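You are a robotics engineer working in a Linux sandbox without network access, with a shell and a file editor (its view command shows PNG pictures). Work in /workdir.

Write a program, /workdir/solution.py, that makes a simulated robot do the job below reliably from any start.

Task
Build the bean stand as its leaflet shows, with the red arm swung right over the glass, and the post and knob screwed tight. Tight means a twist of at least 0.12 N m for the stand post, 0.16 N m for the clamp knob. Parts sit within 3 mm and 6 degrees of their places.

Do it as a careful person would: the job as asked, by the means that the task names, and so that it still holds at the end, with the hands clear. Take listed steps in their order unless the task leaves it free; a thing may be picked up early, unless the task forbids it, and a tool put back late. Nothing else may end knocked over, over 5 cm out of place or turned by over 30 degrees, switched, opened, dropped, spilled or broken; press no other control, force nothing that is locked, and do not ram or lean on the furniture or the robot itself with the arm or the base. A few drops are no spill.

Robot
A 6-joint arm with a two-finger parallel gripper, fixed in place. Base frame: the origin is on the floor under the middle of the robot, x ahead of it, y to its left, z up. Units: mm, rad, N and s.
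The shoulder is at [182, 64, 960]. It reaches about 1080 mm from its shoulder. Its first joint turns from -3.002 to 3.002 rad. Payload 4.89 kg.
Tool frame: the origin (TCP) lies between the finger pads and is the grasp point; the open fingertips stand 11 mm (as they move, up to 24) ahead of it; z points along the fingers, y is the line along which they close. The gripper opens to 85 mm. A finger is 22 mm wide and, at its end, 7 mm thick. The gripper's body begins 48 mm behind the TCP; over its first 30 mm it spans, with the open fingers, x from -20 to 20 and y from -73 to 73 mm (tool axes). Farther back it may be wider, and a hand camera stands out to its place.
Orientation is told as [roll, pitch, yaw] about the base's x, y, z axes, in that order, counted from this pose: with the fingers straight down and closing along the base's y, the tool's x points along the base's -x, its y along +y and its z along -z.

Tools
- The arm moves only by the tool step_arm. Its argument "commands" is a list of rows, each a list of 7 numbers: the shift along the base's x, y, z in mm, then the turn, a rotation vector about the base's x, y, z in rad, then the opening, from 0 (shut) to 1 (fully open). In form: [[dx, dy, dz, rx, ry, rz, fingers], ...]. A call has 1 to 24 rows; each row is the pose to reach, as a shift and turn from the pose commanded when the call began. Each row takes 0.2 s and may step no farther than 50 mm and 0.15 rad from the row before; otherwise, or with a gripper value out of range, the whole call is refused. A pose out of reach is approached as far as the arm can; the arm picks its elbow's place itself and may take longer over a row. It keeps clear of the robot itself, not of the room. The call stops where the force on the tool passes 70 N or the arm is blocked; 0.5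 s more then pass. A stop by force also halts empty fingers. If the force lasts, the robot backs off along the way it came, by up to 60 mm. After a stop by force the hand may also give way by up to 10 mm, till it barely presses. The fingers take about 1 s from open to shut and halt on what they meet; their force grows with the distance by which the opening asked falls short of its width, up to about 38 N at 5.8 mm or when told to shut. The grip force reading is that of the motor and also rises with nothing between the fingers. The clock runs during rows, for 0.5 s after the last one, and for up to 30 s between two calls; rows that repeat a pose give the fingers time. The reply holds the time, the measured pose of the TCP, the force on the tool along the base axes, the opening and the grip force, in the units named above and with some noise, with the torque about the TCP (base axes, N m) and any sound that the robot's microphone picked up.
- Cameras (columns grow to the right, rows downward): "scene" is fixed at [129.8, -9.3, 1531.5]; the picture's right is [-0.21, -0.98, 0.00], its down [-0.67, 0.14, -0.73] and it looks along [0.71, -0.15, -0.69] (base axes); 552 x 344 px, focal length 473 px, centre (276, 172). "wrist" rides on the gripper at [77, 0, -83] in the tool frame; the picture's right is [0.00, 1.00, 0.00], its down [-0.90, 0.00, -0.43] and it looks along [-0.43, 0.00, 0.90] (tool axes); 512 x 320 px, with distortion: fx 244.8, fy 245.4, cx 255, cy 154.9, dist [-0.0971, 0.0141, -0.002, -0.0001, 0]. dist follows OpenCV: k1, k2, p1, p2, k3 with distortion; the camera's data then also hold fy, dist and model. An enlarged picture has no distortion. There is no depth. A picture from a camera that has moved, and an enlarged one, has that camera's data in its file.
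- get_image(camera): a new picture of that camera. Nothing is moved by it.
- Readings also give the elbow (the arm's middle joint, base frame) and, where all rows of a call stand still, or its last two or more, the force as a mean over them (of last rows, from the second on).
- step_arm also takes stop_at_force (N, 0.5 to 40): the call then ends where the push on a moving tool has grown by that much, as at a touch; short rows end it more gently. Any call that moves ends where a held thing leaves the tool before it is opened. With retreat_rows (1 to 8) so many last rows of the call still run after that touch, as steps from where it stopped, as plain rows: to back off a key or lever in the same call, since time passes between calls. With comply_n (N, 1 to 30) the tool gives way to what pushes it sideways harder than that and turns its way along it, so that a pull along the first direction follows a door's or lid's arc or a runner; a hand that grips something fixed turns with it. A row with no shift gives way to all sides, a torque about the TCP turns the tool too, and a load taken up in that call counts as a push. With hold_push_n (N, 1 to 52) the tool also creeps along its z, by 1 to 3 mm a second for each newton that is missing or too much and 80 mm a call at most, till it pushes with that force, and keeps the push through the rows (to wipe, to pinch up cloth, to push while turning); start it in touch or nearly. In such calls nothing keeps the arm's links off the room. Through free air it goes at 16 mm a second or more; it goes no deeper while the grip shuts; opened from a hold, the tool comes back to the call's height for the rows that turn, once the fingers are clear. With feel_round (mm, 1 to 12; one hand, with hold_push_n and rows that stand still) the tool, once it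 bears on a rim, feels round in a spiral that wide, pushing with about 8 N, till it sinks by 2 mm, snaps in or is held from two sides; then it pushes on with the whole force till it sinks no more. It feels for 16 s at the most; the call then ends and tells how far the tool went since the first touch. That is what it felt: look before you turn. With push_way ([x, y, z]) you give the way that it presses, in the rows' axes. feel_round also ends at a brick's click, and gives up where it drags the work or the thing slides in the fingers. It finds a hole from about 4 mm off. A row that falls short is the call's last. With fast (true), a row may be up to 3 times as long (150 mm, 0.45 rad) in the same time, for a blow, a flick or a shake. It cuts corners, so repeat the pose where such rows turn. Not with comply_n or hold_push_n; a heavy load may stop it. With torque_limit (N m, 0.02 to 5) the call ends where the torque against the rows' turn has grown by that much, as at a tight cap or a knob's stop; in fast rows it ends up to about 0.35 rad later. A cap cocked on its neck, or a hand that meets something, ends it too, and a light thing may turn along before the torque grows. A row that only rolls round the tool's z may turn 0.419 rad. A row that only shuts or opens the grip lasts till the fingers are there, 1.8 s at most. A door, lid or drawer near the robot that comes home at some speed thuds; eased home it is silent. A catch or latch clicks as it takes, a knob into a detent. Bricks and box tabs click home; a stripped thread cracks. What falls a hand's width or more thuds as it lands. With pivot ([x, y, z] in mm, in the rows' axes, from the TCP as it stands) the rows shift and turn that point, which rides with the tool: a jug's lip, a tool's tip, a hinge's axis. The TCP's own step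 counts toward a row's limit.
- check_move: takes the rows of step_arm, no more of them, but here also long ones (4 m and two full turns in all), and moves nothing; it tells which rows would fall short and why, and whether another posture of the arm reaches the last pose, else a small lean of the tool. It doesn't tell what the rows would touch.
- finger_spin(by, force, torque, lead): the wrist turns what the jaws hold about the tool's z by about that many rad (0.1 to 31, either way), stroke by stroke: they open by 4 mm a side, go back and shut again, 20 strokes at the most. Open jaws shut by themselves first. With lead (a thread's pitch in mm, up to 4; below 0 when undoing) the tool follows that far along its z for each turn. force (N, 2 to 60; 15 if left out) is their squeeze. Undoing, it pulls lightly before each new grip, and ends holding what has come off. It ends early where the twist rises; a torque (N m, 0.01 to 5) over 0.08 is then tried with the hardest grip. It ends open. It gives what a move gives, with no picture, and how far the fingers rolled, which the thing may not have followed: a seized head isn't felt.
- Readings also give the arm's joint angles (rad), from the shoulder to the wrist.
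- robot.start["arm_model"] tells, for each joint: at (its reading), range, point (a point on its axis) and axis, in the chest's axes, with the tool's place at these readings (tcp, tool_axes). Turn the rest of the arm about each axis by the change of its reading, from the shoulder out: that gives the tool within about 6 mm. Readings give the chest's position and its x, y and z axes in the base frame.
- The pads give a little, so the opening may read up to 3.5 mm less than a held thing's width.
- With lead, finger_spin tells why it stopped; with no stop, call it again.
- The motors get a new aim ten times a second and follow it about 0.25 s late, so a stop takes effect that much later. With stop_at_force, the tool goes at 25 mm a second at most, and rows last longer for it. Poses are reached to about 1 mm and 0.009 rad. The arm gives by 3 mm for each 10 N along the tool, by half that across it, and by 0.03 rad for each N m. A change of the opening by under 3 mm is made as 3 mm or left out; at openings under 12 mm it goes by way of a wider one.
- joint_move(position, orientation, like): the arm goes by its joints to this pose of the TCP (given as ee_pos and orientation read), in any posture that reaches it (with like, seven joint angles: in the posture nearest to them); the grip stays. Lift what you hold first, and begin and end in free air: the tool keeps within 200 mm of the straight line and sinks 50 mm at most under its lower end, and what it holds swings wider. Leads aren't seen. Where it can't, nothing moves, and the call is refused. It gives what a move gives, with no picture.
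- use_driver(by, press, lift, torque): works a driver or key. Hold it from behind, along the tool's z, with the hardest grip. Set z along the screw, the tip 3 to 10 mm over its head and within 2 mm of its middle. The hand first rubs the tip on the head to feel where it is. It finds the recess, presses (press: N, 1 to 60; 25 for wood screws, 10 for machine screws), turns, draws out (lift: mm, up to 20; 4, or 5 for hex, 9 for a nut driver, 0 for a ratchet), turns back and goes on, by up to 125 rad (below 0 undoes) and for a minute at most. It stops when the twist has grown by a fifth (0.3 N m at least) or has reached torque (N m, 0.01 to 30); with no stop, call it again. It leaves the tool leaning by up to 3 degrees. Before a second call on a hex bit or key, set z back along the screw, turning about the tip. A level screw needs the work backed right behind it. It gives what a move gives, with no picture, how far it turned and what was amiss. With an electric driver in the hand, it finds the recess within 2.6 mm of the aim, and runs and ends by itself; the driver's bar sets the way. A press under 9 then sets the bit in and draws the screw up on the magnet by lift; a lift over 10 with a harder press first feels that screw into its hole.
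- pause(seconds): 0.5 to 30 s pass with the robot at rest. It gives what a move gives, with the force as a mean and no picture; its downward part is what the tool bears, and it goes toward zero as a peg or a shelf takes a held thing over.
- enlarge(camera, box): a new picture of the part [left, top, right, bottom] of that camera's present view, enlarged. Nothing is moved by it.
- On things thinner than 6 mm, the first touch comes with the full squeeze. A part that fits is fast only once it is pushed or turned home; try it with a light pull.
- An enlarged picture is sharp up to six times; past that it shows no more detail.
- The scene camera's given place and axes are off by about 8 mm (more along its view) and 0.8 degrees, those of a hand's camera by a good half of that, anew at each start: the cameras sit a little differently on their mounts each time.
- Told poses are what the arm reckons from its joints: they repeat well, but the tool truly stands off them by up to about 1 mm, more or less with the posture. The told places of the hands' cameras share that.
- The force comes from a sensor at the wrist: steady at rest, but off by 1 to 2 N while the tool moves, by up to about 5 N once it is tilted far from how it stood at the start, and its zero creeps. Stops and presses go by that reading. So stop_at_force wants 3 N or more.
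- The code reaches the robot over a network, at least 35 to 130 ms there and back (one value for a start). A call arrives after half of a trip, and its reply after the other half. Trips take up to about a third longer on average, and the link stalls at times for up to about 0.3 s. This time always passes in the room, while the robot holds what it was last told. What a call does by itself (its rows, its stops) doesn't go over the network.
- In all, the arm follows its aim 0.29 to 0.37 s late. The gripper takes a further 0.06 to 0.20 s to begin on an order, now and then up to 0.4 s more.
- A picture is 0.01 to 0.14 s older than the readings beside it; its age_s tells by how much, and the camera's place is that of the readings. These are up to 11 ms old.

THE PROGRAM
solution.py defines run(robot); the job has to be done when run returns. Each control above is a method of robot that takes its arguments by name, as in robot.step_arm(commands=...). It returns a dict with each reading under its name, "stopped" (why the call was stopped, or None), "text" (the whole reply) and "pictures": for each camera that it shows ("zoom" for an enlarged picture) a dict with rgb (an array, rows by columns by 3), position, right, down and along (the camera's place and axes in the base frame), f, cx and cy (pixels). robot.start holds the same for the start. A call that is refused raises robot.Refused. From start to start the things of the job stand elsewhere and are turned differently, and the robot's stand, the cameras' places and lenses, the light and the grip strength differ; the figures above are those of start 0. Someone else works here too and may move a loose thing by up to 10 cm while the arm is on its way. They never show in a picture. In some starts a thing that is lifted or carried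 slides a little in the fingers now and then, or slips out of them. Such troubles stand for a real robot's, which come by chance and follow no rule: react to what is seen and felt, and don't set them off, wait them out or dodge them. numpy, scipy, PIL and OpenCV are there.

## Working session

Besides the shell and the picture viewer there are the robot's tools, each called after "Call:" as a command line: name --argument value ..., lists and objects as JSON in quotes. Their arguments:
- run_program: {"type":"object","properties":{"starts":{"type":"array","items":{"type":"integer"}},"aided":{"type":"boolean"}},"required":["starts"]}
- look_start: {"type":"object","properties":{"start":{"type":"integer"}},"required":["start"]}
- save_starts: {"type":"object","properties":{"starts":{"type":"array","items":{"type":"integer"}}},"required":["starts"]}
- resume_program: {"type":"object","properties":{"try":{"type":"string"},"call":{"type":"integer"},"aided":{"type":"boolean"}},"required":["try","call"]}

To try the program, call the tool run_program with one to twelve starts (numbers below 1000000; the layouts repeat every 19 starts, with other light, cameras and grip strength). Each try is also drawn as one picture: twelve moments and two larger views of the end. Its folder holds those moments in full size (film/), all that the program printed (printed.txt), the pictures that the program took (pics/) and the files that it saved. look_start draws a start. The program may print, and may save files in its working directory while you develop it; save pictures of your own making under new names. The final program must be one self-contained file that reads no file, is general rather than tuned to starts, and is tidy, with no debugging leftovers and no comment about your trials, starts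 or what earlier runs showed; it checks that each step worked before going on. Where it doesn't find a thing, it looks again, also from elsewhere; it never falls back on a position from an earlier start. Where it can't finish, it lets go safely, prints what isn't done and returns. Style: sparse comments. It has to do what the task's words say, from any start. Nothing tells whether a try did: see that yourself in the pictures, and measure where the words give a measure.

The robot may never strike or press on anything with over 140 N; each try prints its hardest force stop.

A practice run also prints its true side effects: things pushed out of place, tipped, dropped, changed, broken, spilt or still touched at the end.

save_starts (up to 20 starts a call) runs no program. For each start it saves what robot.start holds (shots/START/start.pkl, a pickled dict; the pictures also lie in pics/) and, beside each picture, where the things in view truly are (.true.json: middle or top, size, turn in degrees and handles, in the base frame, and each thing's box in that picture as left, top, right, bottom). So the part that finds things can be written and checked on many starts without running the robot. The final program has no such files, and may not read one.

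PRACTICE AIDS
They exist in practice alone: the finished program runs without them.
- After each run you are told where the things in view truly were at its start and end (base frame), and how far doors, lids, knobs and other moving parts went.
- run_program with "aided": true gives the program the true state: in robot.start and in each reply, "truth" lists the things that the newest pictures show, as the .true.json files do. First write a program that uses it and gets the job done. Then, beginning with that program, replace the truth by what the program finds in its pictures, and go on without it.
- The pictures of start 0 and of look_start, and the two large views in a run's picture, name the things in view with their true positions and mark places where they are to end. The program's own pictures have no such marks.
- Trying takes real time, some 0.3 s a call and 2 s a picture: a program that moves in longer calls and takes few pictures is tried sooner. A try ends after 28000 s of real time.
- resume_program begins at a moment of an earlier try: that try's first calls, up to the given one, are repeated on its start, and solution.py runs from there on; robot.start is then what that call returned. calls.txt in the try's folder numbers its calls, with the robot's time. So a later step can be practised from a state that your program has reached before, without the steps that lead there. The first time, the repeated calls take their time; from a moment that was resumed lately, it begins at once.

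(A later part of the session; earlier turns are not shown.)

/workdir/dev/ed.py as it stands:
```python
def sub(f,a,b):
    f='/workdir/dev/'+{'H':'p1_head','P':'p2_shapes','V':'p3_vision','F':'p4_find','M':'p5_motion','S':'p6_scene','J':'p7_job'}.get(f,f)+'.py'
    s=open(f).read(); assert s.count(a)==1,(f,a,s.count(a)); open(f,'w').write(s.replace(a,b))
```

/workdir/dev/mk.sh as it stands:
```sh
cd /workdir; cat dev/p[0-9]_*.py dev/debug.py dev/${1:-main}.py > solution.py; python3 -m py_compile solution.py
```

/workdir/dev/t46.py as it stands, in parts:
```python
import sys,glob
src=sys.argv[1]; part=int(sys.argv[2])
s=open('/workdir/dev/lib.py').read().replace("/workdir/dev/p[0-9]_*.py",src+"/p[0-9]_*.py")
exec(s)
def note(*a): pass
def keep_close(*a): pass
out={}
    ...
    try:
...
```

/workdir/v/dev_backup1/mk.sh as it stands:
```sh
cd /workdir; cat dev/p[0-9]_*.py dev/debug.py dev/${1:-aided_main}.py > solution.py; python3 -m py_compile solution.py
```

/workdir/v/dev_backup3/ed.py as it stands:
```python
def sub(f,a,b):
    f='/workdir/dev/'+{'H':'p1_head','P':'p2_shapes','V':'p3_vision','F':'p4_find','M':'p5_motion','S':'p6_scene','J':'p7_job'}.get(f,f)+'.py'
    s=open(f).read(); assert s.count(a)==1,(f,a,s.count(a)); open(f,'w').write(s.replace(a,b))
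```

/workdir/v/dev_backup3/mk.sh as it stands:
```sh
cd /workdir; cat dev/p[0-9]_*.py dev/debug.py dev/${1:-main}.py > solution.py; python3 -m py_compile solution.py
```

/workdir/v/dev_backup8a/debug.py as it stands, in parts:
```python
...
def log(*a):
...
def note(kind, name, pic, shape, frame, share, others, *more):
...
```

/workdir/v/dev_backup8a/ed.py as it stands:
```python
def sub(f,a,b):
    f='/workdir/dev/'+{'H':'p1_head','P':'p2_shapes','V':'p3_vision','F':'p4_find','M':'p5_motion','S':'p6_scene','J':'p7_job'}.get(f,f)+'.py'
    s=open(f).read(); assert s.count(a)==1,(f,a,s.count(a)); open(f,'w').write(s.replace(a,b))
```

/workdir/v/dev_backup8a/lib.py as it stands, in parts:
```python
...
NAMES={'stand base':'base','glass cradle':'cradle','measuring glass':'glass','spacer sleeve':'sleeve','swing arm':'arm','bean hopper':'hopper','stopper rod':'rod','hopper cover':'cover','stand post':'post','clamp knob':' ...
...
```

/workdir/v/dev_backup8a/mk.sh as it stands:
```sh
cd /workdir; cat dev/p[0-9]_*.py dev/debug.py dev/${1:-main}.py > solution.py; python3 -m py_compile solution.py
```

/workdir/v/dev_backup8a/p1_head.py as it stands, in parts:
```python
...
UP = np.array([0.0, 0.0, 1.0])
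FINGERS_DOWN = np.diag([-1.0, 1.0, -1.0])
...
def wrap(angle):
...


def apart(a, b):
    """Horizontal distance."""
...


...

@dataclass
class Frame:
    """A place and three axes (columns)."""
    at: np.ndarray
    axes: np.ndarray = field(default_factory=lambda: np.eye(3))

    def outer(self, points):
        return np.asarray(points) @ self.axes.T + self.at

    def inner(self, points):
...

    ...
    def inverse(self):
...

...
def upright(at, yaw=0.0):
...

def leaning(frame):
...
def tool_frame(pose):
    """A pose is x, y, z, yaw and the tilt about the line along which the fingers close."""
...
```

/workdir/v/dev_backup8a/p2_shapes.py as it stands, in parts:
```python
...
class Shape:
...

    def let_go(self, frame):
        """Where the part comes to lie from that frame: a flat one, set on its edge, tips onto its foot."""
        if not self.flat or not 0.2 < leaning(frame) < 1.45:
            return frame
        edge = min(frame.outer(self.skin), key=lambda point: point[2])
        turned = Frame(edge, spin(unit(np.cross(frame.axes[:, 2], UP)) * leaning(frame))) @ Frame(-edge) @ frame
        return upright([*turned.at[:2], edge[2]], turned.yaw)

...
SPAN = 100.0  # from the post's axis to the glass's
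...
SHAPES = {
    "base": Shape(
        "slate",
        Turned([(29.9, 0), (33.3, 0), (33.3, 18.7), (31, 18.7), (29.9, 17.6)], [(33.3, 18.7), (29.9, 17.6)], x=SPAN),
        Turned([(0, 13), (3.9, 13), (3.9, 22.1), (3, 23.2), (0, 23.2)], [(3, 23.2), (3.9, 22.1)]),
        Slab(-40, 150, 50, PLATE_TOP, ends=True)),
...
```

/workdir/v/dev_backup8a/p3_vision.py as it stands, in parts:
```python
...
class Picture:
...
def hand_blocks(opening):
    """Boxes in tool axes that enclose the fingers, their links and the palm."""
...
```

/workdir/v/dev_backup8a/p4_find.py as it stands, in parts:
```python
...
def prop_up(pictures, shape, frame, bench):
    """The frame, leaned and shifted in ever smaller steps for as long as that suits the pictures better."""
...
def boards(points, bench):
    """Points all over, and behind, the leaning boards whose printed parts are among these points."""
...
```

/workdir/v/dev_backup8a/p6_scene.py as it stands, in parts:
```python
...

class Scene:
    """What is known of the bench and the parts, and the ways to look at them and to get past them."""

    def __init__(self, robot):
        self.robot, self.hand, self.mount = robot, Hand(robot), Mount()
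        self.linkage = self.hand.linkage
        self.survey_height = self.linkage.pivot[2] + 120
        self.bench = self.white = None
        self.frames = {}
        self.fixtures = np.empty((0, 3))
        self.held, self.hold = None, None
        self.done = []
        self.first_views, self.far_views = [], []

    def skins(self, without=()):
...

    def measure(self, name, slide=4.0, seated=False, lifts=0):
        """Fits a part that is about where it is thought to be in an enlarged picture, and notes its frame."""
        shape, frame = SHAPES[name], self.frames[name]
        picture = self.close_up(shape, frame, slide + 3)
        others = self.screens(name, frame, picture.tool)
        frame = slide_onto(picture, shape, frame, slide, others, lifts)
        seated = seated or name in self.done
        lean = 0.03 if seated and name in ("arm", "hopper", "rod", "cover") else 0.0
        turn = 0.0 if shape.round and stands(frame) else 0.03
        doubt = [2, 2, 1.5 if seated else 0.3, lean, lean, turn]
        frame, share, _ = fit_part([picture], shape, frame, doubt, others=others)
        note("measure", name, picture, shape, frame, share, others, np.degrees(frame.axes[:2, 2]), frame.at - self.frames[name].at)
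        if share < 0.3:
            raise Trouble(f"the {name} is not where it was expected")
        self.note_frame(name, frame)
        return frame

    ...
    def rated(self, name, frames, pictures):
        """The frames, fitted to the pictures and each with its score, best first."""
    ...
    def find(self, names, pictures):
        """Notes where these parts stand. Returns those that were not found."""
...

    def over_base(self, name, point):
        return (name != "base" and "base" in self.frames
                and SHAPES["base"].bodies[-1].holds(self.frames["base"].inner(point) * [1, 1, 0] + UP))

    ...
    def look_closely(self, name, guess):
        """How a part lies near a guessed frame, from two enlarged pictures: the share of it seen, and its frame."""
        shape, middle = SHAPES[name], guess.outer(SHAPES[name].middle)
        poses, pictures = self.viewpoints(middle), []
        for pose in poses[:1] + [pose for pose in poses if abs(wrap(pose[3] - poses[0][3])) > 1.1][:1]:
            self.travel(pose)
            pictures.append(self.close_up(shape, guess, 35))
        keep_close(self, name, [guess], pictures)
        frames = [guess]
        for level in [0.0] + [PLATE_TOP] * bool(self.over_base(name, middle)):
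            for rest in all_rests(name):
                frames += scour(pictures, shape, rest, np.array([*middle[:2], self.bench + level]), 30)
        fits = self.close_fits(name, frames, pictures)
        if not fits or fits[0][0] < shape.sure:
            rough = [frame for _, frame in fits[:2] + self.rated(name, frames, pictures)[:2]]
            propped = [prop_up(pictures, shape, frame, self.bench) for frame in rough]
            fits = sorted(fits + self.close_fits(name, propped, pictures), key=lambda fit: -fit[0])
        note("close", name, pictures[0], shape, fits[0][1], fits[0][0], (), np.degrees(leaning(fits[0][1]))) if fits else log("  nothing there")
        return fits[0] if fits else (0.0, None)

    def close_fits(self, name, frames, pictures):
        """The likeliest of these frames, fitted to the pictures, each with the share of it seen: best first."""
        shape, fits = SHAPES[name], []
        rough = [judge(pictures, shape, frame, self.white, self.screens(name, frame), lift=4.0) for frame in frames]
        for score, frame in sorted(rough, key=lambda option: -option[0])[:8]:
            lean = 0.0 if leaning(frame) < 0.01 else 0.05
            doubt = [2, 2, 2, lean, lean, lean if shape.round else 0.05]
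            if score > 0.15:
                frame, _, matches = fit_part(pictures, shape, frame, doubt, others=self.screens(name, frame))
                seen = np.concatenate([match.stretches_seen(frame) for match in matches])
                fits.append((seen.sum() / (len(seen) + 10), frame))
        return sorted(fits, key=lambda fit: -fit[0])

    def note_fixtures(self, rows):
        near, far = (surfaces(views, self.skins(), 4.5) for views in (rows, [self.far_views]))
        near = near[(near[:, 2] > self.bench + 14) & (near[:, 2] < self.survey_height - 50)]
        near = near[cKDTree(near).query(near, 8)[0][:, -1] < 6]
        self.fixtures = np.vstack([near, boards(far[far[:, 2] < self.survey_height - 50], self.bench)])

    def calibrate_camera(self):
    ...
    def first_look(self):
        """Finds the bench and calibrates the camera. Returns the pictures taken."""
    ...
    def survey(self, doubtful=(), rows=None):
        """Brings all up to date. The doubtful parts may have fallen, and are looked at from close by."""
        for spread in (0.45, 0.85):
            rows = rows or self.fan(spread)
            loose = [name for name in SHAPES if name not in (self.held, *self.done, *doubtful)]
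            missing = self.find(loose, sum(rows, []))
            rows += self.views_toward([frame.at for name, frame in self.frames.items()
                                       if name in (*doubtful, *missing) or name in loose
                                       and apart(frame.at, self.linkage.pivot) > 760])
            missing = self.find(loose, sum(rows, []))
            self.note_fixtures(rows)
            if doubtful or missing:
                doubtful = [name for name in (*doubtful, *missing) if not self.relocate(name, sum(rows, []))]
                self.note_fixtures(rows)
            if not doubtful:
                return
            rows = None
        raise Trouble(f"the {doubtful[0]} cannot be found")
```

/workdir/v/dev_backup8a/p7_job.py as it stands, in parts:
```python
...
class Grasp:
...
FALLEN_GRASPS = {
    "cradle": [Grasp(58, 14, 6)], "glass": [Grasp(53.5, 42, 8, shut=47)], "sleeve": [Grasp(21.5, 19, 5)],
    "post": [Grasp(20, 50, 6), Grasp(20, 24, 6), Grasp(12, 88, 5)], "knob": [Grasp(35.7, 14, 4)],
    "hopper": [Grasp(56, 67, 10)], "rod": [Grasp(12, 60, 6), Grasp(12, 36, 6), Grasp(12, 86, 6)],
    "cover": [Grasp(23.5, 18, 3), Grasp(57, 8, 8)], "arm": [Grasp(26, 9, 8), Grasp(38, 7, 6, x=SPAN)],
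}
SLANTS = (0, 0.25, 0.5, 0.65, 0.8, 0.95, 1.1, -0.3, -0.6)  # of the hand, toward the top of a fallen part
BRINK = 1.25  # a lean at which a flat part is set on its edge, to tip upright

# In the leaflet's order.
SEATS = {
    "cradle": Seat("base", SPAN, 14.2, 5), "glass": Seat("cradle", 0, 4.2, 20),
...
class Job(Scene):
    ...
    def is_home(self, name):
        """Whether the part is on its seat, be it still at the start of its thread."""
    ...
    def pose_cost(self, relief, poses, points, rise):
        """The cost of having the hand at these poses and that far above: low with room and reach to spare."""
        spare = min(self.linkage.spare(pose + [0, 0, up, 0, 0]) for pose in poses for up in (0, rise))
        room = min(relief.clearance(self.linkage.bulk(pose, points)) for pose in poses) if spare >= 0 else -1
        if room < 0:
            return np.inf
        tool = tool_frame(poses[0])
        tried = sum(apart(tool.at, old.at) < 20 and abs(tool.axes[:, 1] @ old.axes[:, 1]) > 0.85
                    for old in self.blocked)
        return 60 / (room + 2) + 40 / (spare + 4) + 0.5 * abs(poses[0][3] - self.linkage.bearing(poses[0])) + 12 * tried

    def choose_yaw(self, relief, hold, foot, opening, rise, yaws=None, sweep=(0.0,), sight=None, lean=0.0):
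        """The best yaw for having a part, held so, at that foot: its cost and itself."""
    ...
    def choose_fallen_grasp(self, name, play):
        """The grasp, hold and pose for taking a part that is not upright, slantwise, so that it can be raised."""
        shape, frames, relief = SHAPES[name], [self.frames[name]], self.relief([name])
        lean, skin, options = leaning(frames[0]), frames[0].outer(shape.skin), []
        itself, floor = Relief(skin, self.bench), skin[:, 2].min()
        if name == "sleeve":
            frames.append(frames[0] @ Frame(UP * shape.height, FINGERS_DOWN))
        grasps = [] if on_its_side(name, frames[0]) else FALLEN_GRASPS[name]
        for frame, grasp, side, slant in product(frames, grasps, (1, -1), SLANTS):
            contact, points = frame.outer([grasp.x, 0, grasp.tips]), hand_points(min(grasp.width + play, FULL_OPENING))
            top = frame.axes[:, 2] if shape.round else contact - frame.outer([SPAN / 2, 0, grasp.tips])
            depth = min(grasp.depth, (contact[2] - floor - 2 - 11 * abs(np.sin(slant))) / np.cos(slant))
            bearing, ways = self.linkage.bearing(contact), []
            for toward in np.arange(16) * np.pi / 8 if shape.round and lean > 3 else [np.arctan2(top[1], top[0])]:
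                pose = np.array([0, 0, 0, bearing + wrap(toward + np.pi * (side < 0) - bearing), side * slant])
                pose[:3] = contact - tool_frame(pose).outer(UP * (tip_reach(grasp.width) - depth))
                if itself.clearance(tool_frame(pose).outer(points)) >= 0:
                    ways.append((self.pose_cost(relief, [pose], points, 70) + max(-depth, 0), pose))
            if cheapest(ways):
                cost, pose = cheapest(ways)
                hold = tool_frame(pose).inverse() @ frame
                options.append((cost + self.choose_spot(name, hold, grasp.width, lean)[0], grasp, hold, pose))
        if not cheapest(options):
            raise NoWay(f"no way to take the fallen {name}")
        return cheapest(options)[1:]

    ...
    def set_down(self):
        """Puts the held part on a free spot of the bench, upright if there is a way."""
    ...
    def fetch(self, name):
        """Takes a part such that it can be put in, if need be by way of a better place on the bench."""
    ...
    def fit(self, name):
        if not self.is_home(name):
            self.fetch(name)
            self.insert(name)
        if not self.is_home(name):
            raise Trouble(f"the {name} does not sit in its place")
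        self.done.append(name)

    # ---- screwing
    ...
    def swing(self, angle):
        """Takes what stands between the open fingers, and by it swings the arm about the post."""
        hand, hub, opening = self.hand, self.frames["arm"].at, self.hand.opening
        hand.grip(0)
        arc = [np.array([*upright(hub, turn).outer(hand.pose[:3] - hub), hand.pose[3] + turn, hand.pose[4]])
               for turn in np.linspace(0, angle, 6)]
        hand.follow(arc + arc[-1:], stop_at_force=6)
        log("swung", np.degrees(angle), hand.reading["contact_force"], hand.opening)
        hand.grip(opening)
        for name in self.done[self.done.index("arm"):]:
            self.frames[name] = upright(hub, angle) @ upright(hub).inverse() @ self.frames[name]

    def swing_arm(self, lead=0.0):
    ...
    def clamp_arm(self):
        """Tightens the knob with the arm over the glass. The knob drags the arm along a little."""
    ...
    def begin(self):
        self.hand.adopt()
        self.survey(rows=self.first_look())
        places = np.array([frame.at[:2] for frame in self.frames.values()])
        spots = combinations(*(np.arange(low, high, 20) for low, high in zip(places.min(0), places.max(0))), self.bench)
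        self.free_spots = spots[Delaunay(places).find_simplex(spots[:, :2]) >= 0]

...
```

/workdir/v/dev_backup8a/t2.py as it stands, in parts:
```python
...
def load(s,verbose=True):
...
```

```bash
cd /workdir; python3 - <<'EOF'
exec(open('dev/ed.py').read())
sub('S','''        fits = self.close_fits(name, frames, pictures)
        if not fits or fits[0][0] < shape.sure:
            rough = [frame for _, frame in fits[:2] + self.rated(name, frames, pictures)[:2]]
            propped = [prop_up(pictures, shape, frame, self.bench) for frame in rough]
            fits = sorted(fits + self.close_fits(name, propped, pictures), key=lambda fit: -fit[0])
        note("close", name, pictures[0], shape, fits[0][1], fits[0][0], (), np.degrees(leaning(fits[0][1]))) if fits else log("  nothing there")
        return fits[0] if fits else (0.0, None)

    def close_fits(self, name, frames, pictures):
        """The likeliest of these frames, fitted to the pictures, each with the share of it seen: best first."""
        shape, fits = SHAPES[name], []
''','''        fits = self.close_fits(name, frames, pictures)
        if not fits or fits[0].share < shape.sure:
            rough = [fit.frame for fit in fits[:2]] + [frame for _, frame in self.rated(name, frames, pictures)[:2]]
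            fits = self.close_fits(name, [prop_up(pictures, shape, f, self.bench) for f in rough], pictures, fits)
        if fits and name == "cradle":
            fits = self.close_fits(name, [shape.turned_over(fits[0].frame)], pictures, fits)
        note("close", name, pictures[0], shape, fits[0].frame, fits[0].share, (), np.degrees(leaning(fits[0].frame))) if fits else log("  nothing there")
        return (fits[0].share, fits[0].frame) if fits else (0.0, None)

    def close_fits(self, name, frames, pictures, rivals=()):
        """The likeliest of these frames, fitted to the pictures, and their rivals: those that explain most first."""
        shape, fits = SHAPES[name], list(rivals)
''')
sub('S','''                fits.append((seen.sum() / (len(seen) + 10), frame))
        return sorted(fits, key=lambda fit: -fit[0])
''','''                fits.append(Fit(frame, seen.sum(), seen.sum() / (len(seen) + 10)))
        return sorted(fits, key=lambda fit: -fit.seen * fit.share ** 2)
''')
sub('S','''class Scene:
''','''@dataclass
class Fit:
    frame: Frame
    seen: float  # the stretches of the part's outline that the pictures bear out
    share: float  # of the whole outline


class Scene:
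''')
sub('P','''    def let_go(self, frame):
''','''    def turned_over(self, frame):
        return frame @ Frame(UP * self.height, FINGERS_DOWN)

    def let_go(self, frame):
''')
sub('J','''frames.append(frames[0] @ Frame(UP * shape.height, FINGERS_DOWN))''','''frames.append(shape.turned_over(frames[0]))''')
EOF
cat dev/p4_find.py | sed -n 150,283p
```

```text
def best_shift(pictures, shape, frame, shifts, blur):
    """The merit and the frame after that one of the shifts that suits the pictures best."""
    merit = np.zeros(len(shifts))
    for picture in pictures:
        points, _, normals = outline(picture, shape, frame)
        few = slice(None, None, len(points) // 100 + 1)
        if len(points) > 20:
            uv = picture.pixels(frame.outer(points[few]) + shifts[:, None])
            merit += edge_merit(picture, uv, normals[few], blur * picture.scale(frame.outer(shape.middle)))
    return merit.max(), Frame(frame.at + shifts[merit.argmax()], frame.axes)


def prop_up(pictures, shape, frame, bench):
    """The frame, leaned and shifted in ever smaller steps for as long as that suits the pictures better."""
    for angle in (0.4, 0.4, 0.2, 0.2, 0.1, 0.1, 0.05):
        middle, ticks = Frame(frame.outer(shape.middle)), np.linspace(-30, 30, 9) * angle
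        shifts, options = combinations(ticks, ticks, ticks[1:-1]), []
        for axis in [*circle(1, 0, 8), UP, -UP, 0 * UP]:
            turned = middle @ Frame(np.zeros(3), spin(axis * angle)) @ middle.inverse() @ frame
            turned.at[2] += max(bench - turned.outer(shape.spots)[:, 2].min(), 0)
            possible = shifts[shifts[:, 2] > bench - 3 - turned.outer(shape.spots)[:, 2].min()]
            options.append(best_shift(pictures, shape, turned, possible, max(4 * angle, 0.8)))
        frame = max(options, key=lambda option: option[0])[1]
    return frame


def scour(pictures, shape, rest, place, reach):
    """The frames, within reach of that place, at which a part that rests so suits the pictures best."""
    ticks = np.arange(-reach, reach + 1, 2.5)
    shifts, found = combinations(ticks, ticks, 0), []
    count = 1 if shape.round and abs(rest.axes[2, 2]) > 0.99 else int(0.8 * shape.length)
    for yaw in np.arange(count) * 2 * np.pi / count:
        frame = upright(place, yaw) @ rest
        frame.at[:2] += (place - frame.outer(shape.middle))[:2]
        found.append(best_shift(pictures, shape, frame, shifts, 1.2))
    frames = []
    for _, frame in sorted(found, key=lambda option: -option[0]):
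        if all(np.trace(frame.axes.T @ other.axes) < 2.7 for other in frames):
            frames.append(frame)
    return frames[:3]


def judge(pictures, shape, frame, white, others=(), reach=4.0, lift=0.0):
    """How well, from 0 to 1, the best pictures bear out a part near that frame, and where they have it."""
    worth = [p.shows(frame.outer(shape.spots)).mean() ** 2 * p.scale(frame.at) for p in pictures]
    views = []
    for picture in [pictures[i] for i in np.argsort(worth)[::-1][:5] if worth[i] > 0.4 * max(worth)]:
        points, _, normals = outline(picture, shape, frame, others)
        spots = frame.outer(shape.spots[~shape.hides(shape.spots, frame.inner(picture.lens.at))])
        spots = spots[picture.shows(spots)]
        few = np.flatnonzero(points[:, 2] >= shape.sunk * stands(frame))[::len(points) // 150 + 1]
        if len(few) > 20 and len(spots) > 5:
            paint, = paint_matches(picture, picture.pixels(spots), white, [shape.paint])
            views.append((picture, points[few], normals[few], paint.mean()))
    if not views:
        return 0.0, frame
    for step in (reach / 2, reach / 5):
        ticks = np.arange(-2, 3) * step
        turns = [0] if shape.round and abs(frame.axes[2, 2]) > 0.99 else ticks / shape.length * 1.5
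        changes = combinations(ticks, ticks, np.unique(ticks[::2] * lift / reach), 0, 0, turns)
        middle = Frame(frame.outer(shape.middle))
        score = 0
        for picture, points, normals, paint in views:
            points = middle.inner(frame.outer(points)) @ spin(changes[:, 3:]).transpose(0, 2, 1) + changes[:, None, :3]
            uv = picture.pixels(middle.outer(points))
            score = score + edge_merit(picture, uv, normals, 0.6 * step * picture.scale(frame.at)) * paint / len(views)
        frame = moved(middle, changes[score.argmax()]) @ middle.inverse() @ frame
    return float(score.max()), frame


def stereo_points(left, right, contrast):
    """Points on whatever two pictures, taken side by side, both show with at least that contrast."""
    baseline = right.lens.at - left.lens.at
    down = unit(np.cross(left.lens.axes[:, 2] + right.lens.axes[:, 2], baseline))
    axes = np.array([unit(baseline), down, np.cross(unit(baseline), down)])
    focal, most = left.focal[0], 160
    rays = combinations(np.arange(-170, 170), np.arange(-300 - most, 300), focal).reshape(340, -1, 3)
    rays = rays[..., [1, 0, 2]] / focal @ axes
    gain = 160 / np.percentile(left.rgb, 80)
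    views = [np.clip(p.colours(p.pixels(p.lens.at + 300 * rays), p.rgb) * gain, 0, 255).astype(np.uint8)
             for p in (left, right)]
    matcher = cv2.StereoSGBM_create(0, most, 5, P1=600, P2=2400, disp12MaxDiff=1, uniquenessRatio=10,
                                    speckleWindowSize=80, speckleRange=1)
    shift = matcher.compute(*views)[::2, ::2] / 16
    texture = cv2.blur(np.abs(cv2.Sobel(views[0], cv2.CV_32F, 1, 0, scale=0.125)).max(2), (3, 3))[::2, ::2]
    near = (shift > 12) & (texture >= contrast)
    points = left.lens.at + rays[::2, ::2][near] * (focal * np.linalg.norm(baseline) / shift[near])[:, None]
    return points[left.shows(points, 4) & right.shows(points, 4)]


def surfaces(rows, known, contrast):
    """The points on which two or more pairs of pictures agree, but for those on the known points."""
    clouds = []
    for left, right in (pair for row in rows for pair in zip(row, row[1:])):
        points = stereo_points(left, right, contrast)
        for picture in (left, right):
            points = points[cKDTree(picture.pixels(known)).query(picture.pixels(points), distance_upper_bound=5)[0] > 5]
        clouds.append(np.unique(np.round(points / 3), axis=0) * 3)
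    points = np.vstack(clouds)
    votes = sum(cKDTree(cloud).query(points, distance_upper_bound=6)[0] < 6 for cloud in clouds)
    return points[votes > 1]


def bench_look(points, pictures):
    """The height and the colour of the largest level surface."""
    counts, heights = np.histogram(points[:, 2], np.arange(300.5, 1100, 3))
    level = points[np.abs(points[:, 2] - heights[np.convolve(counts, [1, 2, 1], "same").argmax()] - 1.5) < 8][::20]
    colours = np.vstack([p.colours(p.pixels(level)[None])[0][p.shows(level)] for p in pictures])
    return float(np.mean(level[:, 2])), np.median(colours, axis=0)


def boards(points, bench):
    """Points all over, and behind, the leaning boards whose printed parts are among these points."""
    tall, filled = points[points[:, 2] > bench + 110], [np.empty((0, 3))]
    cells = tuple(np.clip(np.round(tall[:, :2] / 15).astype(int) + 100, 0, 249).T)
    taken = np.zeros((250, 250), bool)
    taken[cells] = True
    groups = ndimage.label(taken, np.ones((3, 3)))[0][cells]
    for group in np.flatnonzero(np.bincount(groups) > 200):
        own = flat = tall[groups == group]
        for _ in range(3):
            normal = np.linalg.eigh(np.cov(flat.T))[1][:, 0]
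            off = np.abs((own - flat.mean(0)) @ normal)
            flat = own[off <= np.percentile(off, 85)]
        uphill = unit(UP - normal * normal[2])
        board = Frame(flat.mean(0), np.array([np.cross(uphill, normal), uphill, normal]).T)
        (left, _, _), (right, top, _) = np.percentile(board.inner(own), [0.2, 99.8], axis=0)
        foot = (bench - board.at[2]) / max(uphill[2], 0.5)
        face = board.outer(combinations(np.arange(left - 15, right + 15, 3), np.arange(foot, top + 250, 5), 0))
        face[:, 2] = np.minimum(face[:, 2], own[:, 2].max() + 20)
        filled.append(face)
    return np.vstack(filled)
```

```bash
cd /workdir; cat /tmp/bash_jobs.1000/3b917ea5fea8/stdout | head; python3 - <<'EOF'
exec(open('dev/ed.py').read())
sub('S','''if fits and name == "cradle":''','''if fits and name != "sleeve":''')
EOF
mkdir -p v/cur; cp dev/p[0-9]_*.py v/cur/; time (python3 dev/t46.py /workdir/v/cur 0 v/new0.pkl 2 & python3 dev/t46.py /workdir/v/cur 1 v/new1.pkl 2; wait)
```

```text
  nothing there
  nothing there
real	8m38.480s
user	16m39.335s
sys	0m0.648s
```

```bash
cd /workdir; grep -v "^ *find\|neighbour" runs/066_start11/printed.txt | cut -c1-220 | tail -70
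```

```text
Trouble: the part slipped out of the fingers.
Trouble: the part slipped out of the fingers.
Trouble: the arm is not where it was expected.
Trouble: the arm is not where it was expected.
Trouble: the arm is not where it was expected.
Trouble: the arm is not where it was expected.
Trouble: the arm is not where it was expected.
Trouble: the arm is not where it was expected.
Stopped: the arm is not where it was expected. Not done: fitting the hopper, fitting the rod, checking the hopper's place, fitting the cover, the last check.
```

```bash
cd /workdir; cat > dev/t47.py <<'EOF'
exec(open('/workdir/dev/lib.py').read())
o={};n={}
for i in (0,1):
    o.update(pickle.load(open(f'/workdir/v/old{i}.pkl','rb'))); n.update(pickle.load(open(f'/workdir/v/new{i}.pkl','rb')))
ims=[]
for f in sorted(o):
    name,s0,f0,T,t0=o[f]; _,s1,f1,_,t1=n[f]
    sh=SHAPES[name]
    if f0 is None or f1 is None: continue
    a,b=Frame(*f0),Frame(*f1)
    dz=np.degrees(np.arccos(np.clip(a.axes[:,2]@b.axes[:,2],-1,1))); dm=np.linalg.norm(a.outer(sh.middle)-b.outer(sh.middle))
    if dz>8 or dm>3:
        tr=T[0][0] if T else None
        print(f[14:],name,round(s0,2),round(s1,2),'lean',round(np.degrees(leaning(a))),round(np.degrees(leaning(b))),'dz',round(dz),'dm',round(dm), 'err',tr and (round(np.linalg.norm(a.outer(sh.middle)-tr)),round(np.linalg.norm(b.outer(sh.middle)-tr))), 'LIKELY' if max(s0,s1)>sh.likely else '')
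EOF
python3 dev/t47.py; ls runs/066_start11/
```

```text
030_start28/close002.pkl cradle 0.86 0.79 lean 180 0 dz 180 dm 1 err (1, 2) LIKELY
030_start41/close002.pkl cradle 0.89 0.85 lean 179 0 dz 179 dm 1 err (1, 0) LIKELY
032_start46/close002.pkl cradle 0.91 0.8 lean 179 0 dz 179 dm 1 err (2, 2) LIKELY
032_start46/close006.pkl cradle 0.87 0.85 lean 180 0 dz 180 dm 1 err (2, 1) LIKELY
032_start48/close089.pkl knob 0.17 0.17 lean 87 100 dz 173 dm 27 err (293, 305) 
032_start48/close091.pkl knob 0.21 0.22 lean 81 100 dz 178 dm 3 err (256, 258) 
040_start61/close060.pkl hopper 0.27 0.26 lean 95 90 dz 5 dm 17 err None 
045_start71/close001.pkl post 0.2 0.2 lean 90 91 dz 174 dm 17 err None 
046_start73/close035.pkl arm 0.43 0.66 lean 175 1 dz 175 dm 106 err None LIKELY
046_start74/close040.pkl sleeve 0.76 0.75 lean 90 90 dz 180 dm 0 err None LIKELY
046_start75/close009.pkl glass 0.15 0.14 lean 91 85 dz 94 dm 26 err None 
046_start76/close016.pkl glass 0.19 0.17 lean 85 85 dz 86 dm 57 err None 
046_start76/close018.pkl glass 0.12 0.12 lean 180 85 dz 96 dm 13 err None 
046_start76/close022.pkl glass 0.26 0.27 lean 106 74 dz 175 dm 7 err None 
046_start76/close043.pkl glass 0.22 0.21 lean 92 92 dz 0 dm 17 err None 
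046_start76/close049.pkl glass 0.12 0.12 lean 84 159 dz 115 dm 28 err None 
048_start76/close003.pkl glass 0.13 0.13 lean 179 161 dz 19 dm 12 err None 
064_start10880/close003.pkl cover 0.25 0.24 lean 136 39 dz 171 dm 7 err (605, 600) 
066_start1/close002.pkl cradle 0.9 0.85 lean 180 0 dz 180 dm 1 err (2, 1) LIKELY
066_start13/close002.pkl cradle 0.9 0.88 lean 163 18 dz 179 dm 1 err (2, 1) LIKELY
066_start5/close002.pkl cradle 0.91 0.85 lean 179 0 dz 179 dm 1 err (2, 2) LIKELY
066_start5/close043.pkl glass 0.21 0.62 lean 5 0 dz 5 dm 46 err (44, 2) LIKELY
066_start5/close046.pkl glass 0.16 0.15 lean 68 84 dz 88 dm 50 err (196, 191) 
066_start5/close047.pkl glass 0.21 0.21 lean 66 92 dz 92 dm 50 err (379, 399) 
again10.pkl
again11.pkl
again3.pkl
again4.pkl
again5.pkl
again6.pkl
again7.pkl
again8.pkl
again9.pkl
calls.txt
close014.pkl
close063.pkl
film
film.png
log.txt
n001_measure_cradle.jpg
n002_measure_cradle.jpg
n003_measure_base.jpg
n004_hold_cradle.jpg
n005_hold_cradle.jpg
n006_measure_cradle.jpg
n007_measure_glass.jpg
n008_measure_glass.jpg
n009_measure_cradle.jpg
n010_hold_glass.jpg
n011_hold_glass.jpg
n012_measure_glass.jpg
n013_measure_post.jpg
n014_measure_post.jpg
n015_close_post.jpg
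n016_measure_post.jpg
n017_measure_post.jpg
n018_measure_base.jpg
n019_hold_post.jpg
n020_hold_post.jpg
n021_measure_post.jpg
n022_measure_post.jpg
n023_measure_base.jpg
n024_measure_post.jpg
n025_measure_sleeve.jpg
n026_measure_sleeve.jpg
n027_measure_post.jpg
n028_hold_sleeve.jpg
n029_hold_sleeve.jpg
n030_measure_sleeve.jpg
n031_measure_arm.jpg
n032_measure_arm.jpg
n033_measure_base.jpg
n034_measure_post.jpg
n035_hold_arm.jpg
n036_hold_arm.jpg
n037_measure_arm.jpg
n038_measure_knob.jpg
n039_measure_knob.jpg
n040_measure_post.jpg
n041_hold_knob.jpg
n042_hold_knob.jpg
n043_measure_knob.jpg
n044_measure_base.jpg
n045_measure_arm.jpg
n046_measure_arm.jpg
n047_measure_base.jpg
n048_measure_arm.jpg
n049_measure_knob.jpg
n050_measure_base.jpg
n051_measure_knob.jpg
n052_measure_base.jpg
n053_measure_arm.jpg
n054_measure_arm.jpg
n055_measure_base.jpg
n056_measure_arm.jpg
n057_measure_knob.jpg
n058_measure_base.jpg
n059_measure_knob.jpg
n060_measure_base.jpg
n061_measure_arm.jpg
n062_measure_hopper.jpg
n063_measure_hopper.jpg
n064_close_hopper.jpg
n065_hold_hopper.jpg
n066_measure_hopper.jpg
n067_measure_hopper.jpg
n068_measure_arm.jpg
n069_hold_hopper.jpg
n070_measure_hopper.jpg
n071_measure_hopper.jpg
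n072_measure_arm.jpg
n073_hold_hopper.jpg
n074_measure_hopper.jpg
n075_measure_hopper.jpg
n076_measure_arm.jpg
n077_hold_hopper.jpg
n078_measure_hopper.jpg
n079_measure_hopper.jpg
n080_measure_arm.jpg
n081_hold_hopper.jpg
n082_measure_hopper.jpg
n083_measure_hopper.jpg
n084_measure_arm.jpg
n085_hold_hopper.jpg
n086_measure_hopper.jpg
n087_measure_hopper.jpg
n088_measure_arm.jpg
n089_hold_hopper.jpg
pics
printed.txt
solution.py
survey2.pkl
texts.txt
```

```bash
cd /workdir; grep -v "^ *find\|neighbour" runs/066_start11/log.txt | cut -c1-200 | tail -62 | head -40; cat dev/p5_motion.py | sed -n 1,201p
```

```text
  [57] measure knob [803.8  282.22 868.41] 0.57 [0. 0.] [-0.65 -0.1   0.1 ]
  twist [0.   0.27] 2 [-0.2, 0.5, 1.2]
tightened knob {'base': -68.0, 'post': -53.0, 'arm': -68.0, 'knob': 154.0}
  [58] measure base [803.8  281.65 729.98] 0.7 [0. 0.] [-0.29 -0.71 -0.02]
  [59] measure knob [803.75 282.13 867.49] 0.67 [0. 0.] [-0.05  1.   -1.35]
placed knob [-0.05  1.   -1.35]
  [60] measure base [804.02 282.51 729.97] 0.66 [0. 0.] [ 0.22  0.86 -0.01]
  [61] measure arm [804.37 281.82 843.53] 0.93 [ 0.57 -1.03] [-0.06 -0.    0.26]
arm off by 0.17 {'base': -68.0, 'post': -53.0, 'arm': -68.0, 'knob': 154.0}
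  [62] measure hopper [699.45 426.87 730.39] 0.77 [0. 0.] [ 0.15  1.57 -0.06]
  [63] measure hopper [699.26 427.16 730.2 ] 0.62 [0. 0.] [-0.19  0.28 -0.19]
gripped hopper [0.65 0.66 0.53] 55.4 23.4 [0.28 0.  ]
SOUND 533 step_arm 998.9 ['heard: thud']
DROPPED hopper from [858.94 227.97 921.23] [([884.0, 72.0, 754.0], [56.0, 56.0, 85.0], [705.0, 804.0])]
RETRY Dropped('the part slipped out of the fingers') 1001.3 [858.61 227.76 999.28   0.1    0.  ] 
  relocate hopper [(1.26, array([884.,  72., 755.]), 73), (0.57, array([882.,  70., 758.]), 90), (0.46, array([884.,  72., 755.]), 73), (0.43, array([846.,  57., 755.]), 73), (0.42, array([865., 234.,
  [64] close hopper [856.32 101.46 742.38] 0.75 72.14
gripped hopper [-0.59  0.63  0.34] 55.1 23.7 [-0.82  0.25]
  [65] hold hopper [678.25  68.36 781.3 ] 0.71 [-2.1  -0.02  1.42] [-0.04 -1.29  0.06]
set down hopper [-0.06 -0.5   1.  ] 0.37 [-0.11 -0.99]
  [66] measure hopper [674.58  67.94 730.16] 0.7 [0. 0.] [-0.26  0.34 -0.29]
  [67] measure hopper [674.98  67.74 729.99] 0.64 [0. 0.] [ 0.4  -0.21 -0.17]
gripped hopper [-0.93  0.07  0.44] 55.4 23.8 [-0.11  0.  ]
  [68] measure arm [803.02 279.98 843.96] 0.24 [ 0.62 -1.24] [-1.03 -0.15 -0.06]
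RETRY Trouble('the arm is not where it was expected') 1139.7 [887.89 191.5  948.95   0.07   0.  ] 
  [69] hold hopper [694.13 127.01 779.65] 0.62 [-0.34 -0.15 -0.01] [-0.01  0.17 -0.  ]
set down hopper [-0.47 -0.38 -0.01] 0.43 [-0.01 -0.  ]
  [70] measure hopper [694.54 127.82 730.24] 0.79 [0. 0.] [ 0.11  0.11 -0.21]
  [71] measure hopper [694.74 128.   730.07] 0.61 [0. 0.] [ 0.2   0.18 -0.17]
gripped hopper [-0.45 -0.02  0.36] 55.4 23.3 [-0.01  0.  ]
  [72] measure arm [800.12 279.94 844.57] 0.27 [0.53 0.26] [-4.26  0.01  0.56]
RETRY Trouble('the arm is not where it was expected') 1238.1 [889.08 191.67 948.95   0.07   0.  ] 
  [73] hold hopper [693.91 127.75 780.06] 0.65 [-0.22 -0.19  0.04] [-0.01  0.28  0.  ]
set down hopper [ 0.26 -0.44 -0.15] 0.17 [-0.01 -0.  ]
  [74] measure hopper [695.04 127.77 730.25] 0.79 [0. 0.] [-0.12  0.1  -0.19]
  [75] measure hopper [695.34 127.74 729.95] 0.62 [0. 0.] [ 0.3  -0.02 -0.3 ]
gripped hopper [-0.49 -0.27  0.78] 55.4 23.6 [-0.01  0.  ]
  [76] measure arm [801.29 279.39 844.27] 0.25 [ 0.24 -0.48] [-2.05 -0.61  0.26]
RETRY Trouble('the arm is not where it was expected') 1331.9 [887.75 191.62 948.95   0.07   0.  ] 
  [77] hold hopper [695.29 127.43 778.87] 0.6 [-0.99 -0.03  0.87] [-0.02 -0.11 -0.  ]

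# ---------------------------------------------------------------- the arm and the room

class Linkage:
    """The arm's reach and its links, from its model."""

    BULGE = np.vstack([circle(44, 0, 12), circle(31, -31, 8), -44 * UP])  # the lower half of a link's thickness

    def __init__(self, start):
        model = start["arm_model"]
        point = np.array(model["point"]) + start["chest position"]
        axis = np.array(model["axis"])
        tcp = np.array(model["tcp"]) + start["chest position"]

        def gap(i, j):
            return np.linalg.norm(np.cross(point[j] - point[i], axis[i]))

        self.pivot = np.array([*point[0][:2], point[1][2]])
        self.length = gap(1, 3) + gap(3, 4)
        self.sideways = (point[6] - point[0]) @ axis[1]
        self.wrist = abs((point[6] - point[4]) @ axis[5])
        self.hand = abs((tcp - point[5]) @ axis[6])
        self.roll_limit = min(np.abs(model["range"][6]))

    def bearing(self, point):
        """The first joint's angle with the wrist over that point."""
        out = np.asarray(point)[:2] - self.pivot[:2]
        return np.arctan2(out[1], out[0]) - np.arcsin(min(self.sideways / np.hypot(*out), 1.0))

    def wrist_joints(self, tool):
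        """The first joint's angle, and the places of the wrist's joints from the hand to the forearm."""
        outer = tool.outer([0, 0, -self.hand])
        bearing = self.bearing(outer)
        across = heading(bearing + np.pi / 2)
        middle = outer + self.wrist * unit(np.cross(across, tool.axes[:, 2]))
        return bearing, [outer, middle, middle - self.sideways * across]

    def spare(self, pose):
        """The length left before the elbow is straight; below zero the pose is not to be had."""
        tool = tool_frame(pose)
        bearing, joints = self.wrist_joints(tool)
        across, stretch = heading(bearing + np.pi / 2), np.linalg.norm(joints[-1] - self.pivot)
        roll = np.arctan2(np.cross(across, tool.axes[:, 1]) @ tool.axes[:, 2], across @ tool.axes[:, 1])
        roll = bearing - pose[3] + wrap(roll - bearing + pose[3])
        if abs(roll) > self.roll_limit - 0.1 or stretch < 0.4 * self.length or abs(pose[4]) > 1.33:
            return -1.0
        return self.length - 3.0 - stretch

    def bulk(self, pose, points):
        """These points that ride with the tool, and the underside of the wrist and forearm, at that pose."""
        tool = tool_frame(pose)
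        bearing, joints = self.wrist_joints(tool)
        out = joints[-1] - self.pivot
        bend = unit(np.cross(out, heading(bearing + np.pi / 2))) * np.sqrt(max(self.length ** 2 - out @ out, 0))
        joints.append(joints[-1] + (bend - out) / 4)
        links = np.linspace(joints[:-1], joints[1:], 8).reshape(-1, 1, 3)
        return np.vstack([tool.outer(points), *(links + self.BULGE)])

    def drawn_in(self, pose, by):
        return pose - [*(unit(pose[:2] - self.pivot[:2]) * by), 0, 0, 0]

    def within_reach(self, pose):
        """The pose, drawn in toward the robot as far as the reach demands."""
        for _ in range(4):
            spare = self.spare(pose)
            if spare >= 0:
                break
            pose = self.drawn_in(pose, 0.5 - 1.1 * spare)
        return pose


def hand_points(opening):
    """Points on the outside of the gripper, its camera and the wrist, in tool axes."""
    half, tip = opening / 2, tip_reach(opening)
    boxes = [(-20, 20, 0, 72, -100, -60), (-20, 20, 0, 45, -60, -48),
             (-20, 20, half, min(half + 42, 75), -60, tip - 55), (-16, 16, half, half + 31, tip - 55, tip - 38),
             (-11, 11, half, half + 14, tip - 38, tip - 7), (-11, 11, half, half + 7, tip - 7, tip),
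             (64, 104, 0, 23, -122, -85), (38, 64, 0, 15, -130, -108), (-58, -34, 0, 19, -125, -84)]
    points = [circle(radius, z) for radius, z in ((38, -100), (40, -140), (42, -180), (60, -200), (60, -290))]
    for box in boxes:
        ticks = [np.linspace(a, b, int((b - a) / 9) + 2) for a, b in np.reshape(box, (3, 2))]
        block = np.stack(np.meshgrid(*ticks, indexing="ij"), -1)
        outer = np.ones(block.shape[:3], bool)
        outer[1:-1, 1:-1, :-1] = False
        points += [block[outer], block[outer] * [1, -1, 1]]
    return np.vstack(points)


class Relief:
    """The height of whatever stands on the bench, grown by several margins."""

    CELL, CORNER, CELLS = 2.0, np.array([100.0, -800.0]), (600, 800)
    MARGINS = (0, 3, 6, 10, 15, 22)

    def __init__(self, tops, bench):
        self.bench = bench
        height = np.full(self.CELLS, -1e3, np.float32)
        np.maximum.at(height, self.cells(tops), tops[:, 2])
        self.grown = []
        for margin in self.MARGINS:
            size = 2 * int(np.ceil(margin / self.CELL)) + 3
            disc = cv2.getStructuringElement(cv2.MORPH_ELLIPSE, (size, size))
            self.grown.append(np.maximum(cv2.dilate(height, disc) + 0.7 * margin, bench + 1))

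    def cells(self, points):
        index = np.round((points[:, :2] - self.CORNER) / self.CELL).astype(int)
        return tuple(np.clip(index, 0, np.array(self.CELLS) - 1).T)

    def clearance(self, points):
        """The widest margin that all the points keep; below zero, they would strike something."""
        cells = self.cells(points)
        room = -1
        for margin, grown in zip(self.MARGINS, self.grown):
            if np.any(points[:, 2] < grown[cells]):
                break
            room = margin
        return room

    def crowding(self, points):
        """The share, over all margins, of the points that do not keep them."""
        return np.mean([points[:, 2] < grown[self.cells(points)] for grown in self.grown])

    def rise(self, points):
        """How far the points have to be raised to keep the widest margin."""
        return float(np.max(np.maximum(self.grown[-1][self.cells(points)], self.bench + 12) - points[:, 2]))


class Hand:
    """Moves the tool through absolute poses, and keeps track of the pose that was commanded."""

    def __init__(self, robot):
        self.robot, self.linkage = robot, Linkage(robot.start)
        self.reading = robot.start
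        self.order = self.opening / FULL_OPENING
        self.pose = np.zeros(5)
        self.adopt()

    @property
    def opening(self):
        return min(float(self.reading["grip_width"]), FULL_OPENING)

    @property
    def measured(self):
        turn = Rotation.from_euler("xyz", self.reading["orientation"]).as_matrix()
        return Frame(np.array(self.reading["ee_pos"], float), turn @ FINGERS_DOWN)

    def adopt(self):
        """Takes the measured pose for the commanded one."""
        self.aim = self.measured
        _, tilt, yaw = self.reading["orientation"]
        joints = self.reading["joint angles"]
        near = joints[0] - joints[-1]
        self.pose = np.array([*self.aim.at, near + wrap(yaw - near), tilt])

    def follow(self, poses, **options):
        """Runs through the poses, one to a row. Returns whether the last was reached unhindered."""
        for first in range(0, len(poses), 22):
            part = poses[first:first + 22]
            rows = []
            for pose in part:
                frame = tool_frame(pose)
                turn = Rotation.from_matrix(frame.axes @ self.aim.axes.T).as_rotvec()
                rows.append([*map(float, frame.at - self.aim.at), *map(float, turn), float(self.order)])
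            self.reading = self.robot.step_arm(commands=rows, **options)
            self.pose, self.aim = np.array(part[-1]), tool_frame(part[-1])
            text = self.reading["text"]
            if self.reading["stopped"] or "stopped in row" in text or "out of reach" in text:
                self.adopt()
                if "left the tool" in text:
                    raise Dropped("the part slipped out of the fingers")
                return False
        return True

    def line(self, start, end, step, turn=0.125):
        """Poses from start to end, eased at both ends and at most step mm and turn rad apart."""
        way = np.asarray(end, float) - start
        rows = max(np.linalg.norm(way[:3]) / step, np.hypot(*way[3:]) / turn)
        count = int(np.ceil(rows + 1.5)) if rows > 1 else 1
        pace = np.minimum(np.minimum(np.arange(1, count + 1), np.arange(count, 0, -1)) / 2, 1.0)
        pace = pace if pace.sum() >= rows else np.ones(count)
        return list(start + np.outer(np.cumsum(pace) / pace.sum(), way))

    def go(self, *stops, step=40.0, **options):
        poses = [self.pose]
        for stop in stops:
            if not np.allclose(poses[-1], stop, atol=1e-3):
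                poses += self.line(poses[-1], stop, step)
        return self.follow(poses[1:] + poses[-1:], **options)

    def raised(self, height):
        return self.pose + [0, 0, height, 0, 0]

    def climb(self, height):
        """Goes straight up to that height, as far as the reach lets it."""
        top = self.raised(max(height - self.pose[2], 0))
        self.follow([self.linkage.within_reach(pose) for pose in self.line(self.pose, top, 25.0)])

    def grip(self, opening):
        self.order = float(np.clip(opening / FULL_OPENING, 0, 1))
        self.follow([self.pose] * 3)
```

```bash
cd /workdir; python3 - <<'EOF'
exec(open('dev/ed.py').read())
sub('S','''        self.fixtures = np.empty((0, 3))
''','''        self.fixtures = self.first_fixtures = np.empty((0, 3))
''')
sub('S','''        self.fixtures = np.vstack([near, boards(far[far[:, 2] < self.survey_height - 50], self.bench)])
''','''        known = self.first_fixtures[cKDTree(self.skins()).query(self.first_fixtures)[0] > 5]
        self.fixtures = np.vstack([near, known, boards(far[far[:, 2] < self.survey_height - 50], self.bench)])
''')
sub('J','''        self.survey(rows=self.first_look())
''','''        self.survey(rows=self.first_look())
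        self.first_fixtures = self.fixtures
''')
sub('S','''    def measure(self, name, slide=4.0''','''    def note_swing(self, angle):
        """Turns the frames of the arm, and of all that rides on it, about the post."""
        hub = self.frames["arm"].at
        for name in self.done[self.done.index("arm"):]:
            self.frames[name] = upright(hub, angle) @ upright(hub).inverse() @ self.frames[name]

    def measure(self, name, slide=4.0''')
sub('J','''        for name in self.done[self.done.index("arm"):]:
            self.frames[name] = upright(hub, angle) @ upright(hub).inverse() @ self.frames[name]
''','''        self.note_swing(angle)
''')
sub('J','''        hand, hub, opening = self.hand, self.frames["arm"].at, self.hand.opening
''','''        hand, hub, opening, angle = self.hand, self.frames["arm"].at, self.hand.opening, np.clip(angle, -0.7, 0.7)
''')
sub('S','''    def over_base(self, name, point):
''','''    def find_swing(self, pictures):
        """Notes where the arm points, which a falling part may have knocked round."""
        name, options = [name for name in ("arm", "hopper", "cover") if name in self.done][-1], []
        for _ in range(90):
            options += self.rated(name, [self.frames[name]], pictures)
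            self.note_swing(np.pi / 45)
        score, frame = max(options, key=lambda option: option[0])
        x, y, _ = self.frames["arm"].inner(frame.outer([SPAN * (name == "arm"), 0, 0]))
        log("  swing", name, score, options[0][0], np.degrees(np.arctan2(y, x)))
        if score > max(0.28, 1.15 * options[0][0]):
            self.note_swing(np.arctan2(y, x))

    def over_base(self, name, point):
''')
sub('S','''            missing = self.find(loose, sum(rows, []))
            self.note_fixtures(rows)
''','''            missing = self.find(loose, sum(rows, []))
            if "arm" in self.done:
                self.find_swing(sum(rows, []))
            self.note_fixtures(rows)
''')
sub('J','''        if not self.is_home(name):
            self.fetch(name)
''','''        if not self.is_home(name):
            if name == "hopper" and abs(wrap(self.frames["arm"].yaw - self.frames["base"].yaw)) > 0.04:
                if self.held:
                    self.set_down()
                self.clamp_arm()
            self.fetch(name)
''')
sub('J','''        if room < 0:
            return np.inf
        tool = tool_frame(poses[0])
        tried = sum(apart(tool.at, old.at) < 20 and abs(tool.axes[:, 1] @ old.axes[:, 1]) > 0.85
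                    for old in self.blocked)
''','''        tool = tool_frame(poses[0])
        tried = sum(apart(tool.at, old.at) < 20 and abs(tool.axes[:, 1] @ old.axes[:, 1]) > 0.85
                    for old in self.blocked)
        if room < 0 or tried > 1:
            return np.inf
''')
sub('J','''    "cradle": [Grasp(58, 14, 6)], "glass": [Grasp(53.5, 42, 8, shut=47)], "sleeve": [Grasp(21.5, 19, 5)],
    "post": [Grasp(20, 50, 6), Grasp(20, 24, 6), Grasp(12, 88, 5)], "knob": [Grasp(35.7, 14, 4)],
    "hopper": [Grasp(56, 67, 10)], "rod": [Grasp(12, 60, 6), Grasp(12, 36, 6), Grasp(12, 86, 6)],
    "cover": [Grasp(23.5, 18, 3), Grasp(57, 8, 8)], "arm": [Grasp(26, 9, 8), Grasp(38, 7, 6, x=SPAN)],
''','''    "cradle": [Grasp(58, 14, 6)],
    "glass": [Grasp(53.5, 42, 8, shut=47), Grasp(49, 14, 8, shut=42.5)],
    "post": [Grasp(20, 50, 6), Grasp(20, 24, 6), Grasp(12, 88, 5)],
    "sleeve": [Grasp(21.5, 19, 5)],
    "arm": [Grasp(26, 9, 8), Grasp(38, 7, 6, x=SPAN)],
    "knob": [Grasp(35.7, 14, 4)],
    "hopper": [Grasp(56, 67, 10), Grasp(25, 15, 6)],
    "rod": [Grasp(12, 60, 6), Grasp(12, 36, 6), Grasp(12, 86, 6)],
    "cover": [Grasp(23.5, 18, 3), Grasp(57, 8, 8)],
''')
EOF
cat > dev/t48.py <<'EOF'
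exec(open('/workdir/dev/lib.py').read())
def log(*a): print(*a)
for f in sys.argv[1:]:
    d=pickle.load(open(f,'rb'))
    if 'arm' not in d.get('done',[]): continue
    class R: start=pickle.load(open('/workdir/shots/0/start.pkl','rb'))
    J=Job(R); J.mount.error=d['error']; J.white=d['white']; J.bench=d['bench']; J.frames={n:Frame(*v) for n,v in d['frames'].items()}; J.done=d['done']
    P=[Picture(p,J.mount,hand_blocks(85)) for r in d['rows'] for p in r]
    T={NAMES.get(t['name']):t for t in d['T']}
    t=time.time(); print(f[-28:],d['done'][-1],end=' '); J.find_swing(P)
    print('     now',round(np.degrees(J.frames['arm'].yaw),1),'true',T.get('arm',{}).get('yaw'),round(time.time()-t,1))
EOF
python3 dev/t48.py runs/066_start11/again[3-6].pkl runs/066_start{1,5,6,16}/again*.pkl runs/06[34]_*/again[34].pkl
```

```text
runs/066_start11/again5.pkl knob   swing arm 0.5803261714540299 0.06671095011184837 -16.124892820124128
     now -83.1 true -83.0 10.2
runs/066_start11/again6.pkl knob   swing arm 0.5803261714540299 0.06671095011184837 -16.124892820124128
     now -83.1 true -83.0 10.3
runs/066_start1/again7.pkl knob   swing arm 0.5353242858142243 0.5353242858142243 -0.580150777432683
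     now -57.1 true -58.0 12.7
runs/066_start1/again8.pkl knob   swing arm 0.5353242858142243 0.5353242858142243 -0.580150777432683
     now -57.1 true -58.0 10.9
runs/066_start6/again10.pkl rod   swing hopper 0.5072270551244261 0.5052749168764875 0.6237106628277467
     now 129.9 true 130.0 12.1
runs/066_start6/again5.pkl arm   swing arm 0.5181678242425394 0.48553558054940665 4.117130119782751
     now 128.5 true 130.0 8.7
runs/066_start6/again6.pkl arm   swing arm 0.5181678242425394 0.48553558054940665 4.117130119782751
     now 128.5 true 130.0 15.0
runs/066_start6/again7.pkl knob   swing arm 0.5414286011102181 0.5414286011102181 0.4927574863420714
     now 129.0 true 130.0 14.1
runs/066_start6/again8.pkl knob   swing arm 0.5414286011102181 0.5414286011102181 0.4927574863420714
     now 129.0 true 130.0 10.6
runs/066_start6/again9.pkl rod   swing hopper 0.5072270551244261 0.5052749168764875 0.6237106628277467
     now 129.9 true 130.0 12.0
runs/066_start16/again10.pkl rod   swing hopper 0.4215364427141973 0.4215364427141973 0.7596442150810855
     now -29.4 true -30.0 12.4
runs/066_start16/again7.pkl knob   swing arm 0.4345178851848609 0.4345178851848609 -0.5221395641136174
     now -28.7 true -30.0 12.0
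runs/066_start16/again8.pkl knob   swing arm 0.4345178851848609 0.4345178851848609 -0.5221395641136174
     now -28.7 true -30.0 11.6
runs/066_start16/again9.pkl rod   swing hopper 0.4215364427141973 0.4215364427141973 0.7596442150810855
     now -29.4 true -30.0 11.8
```

```bash
cd /workdir; python3 dev/t42.py new > v/t42c.txt 2>&1; diff v/t42a.txt v/t42c.txt | head -20; sh dev/mk.sh drop_main
```

```text
0a1,18
> 0 9.1
> 1 7.4
> 2 7.4
> 3 6.8
> 4 7.0
> 5 5.8
> 6 5.8
> 7 6.5
> 8 6.0
> 9 7.0
> 10 7.7
> 11 5.9
> 12 7.9
> 13 10.4
> 14 5.5
> 15 4.3
> 16 4.4
> 17 4.0
145,150c163,168
```

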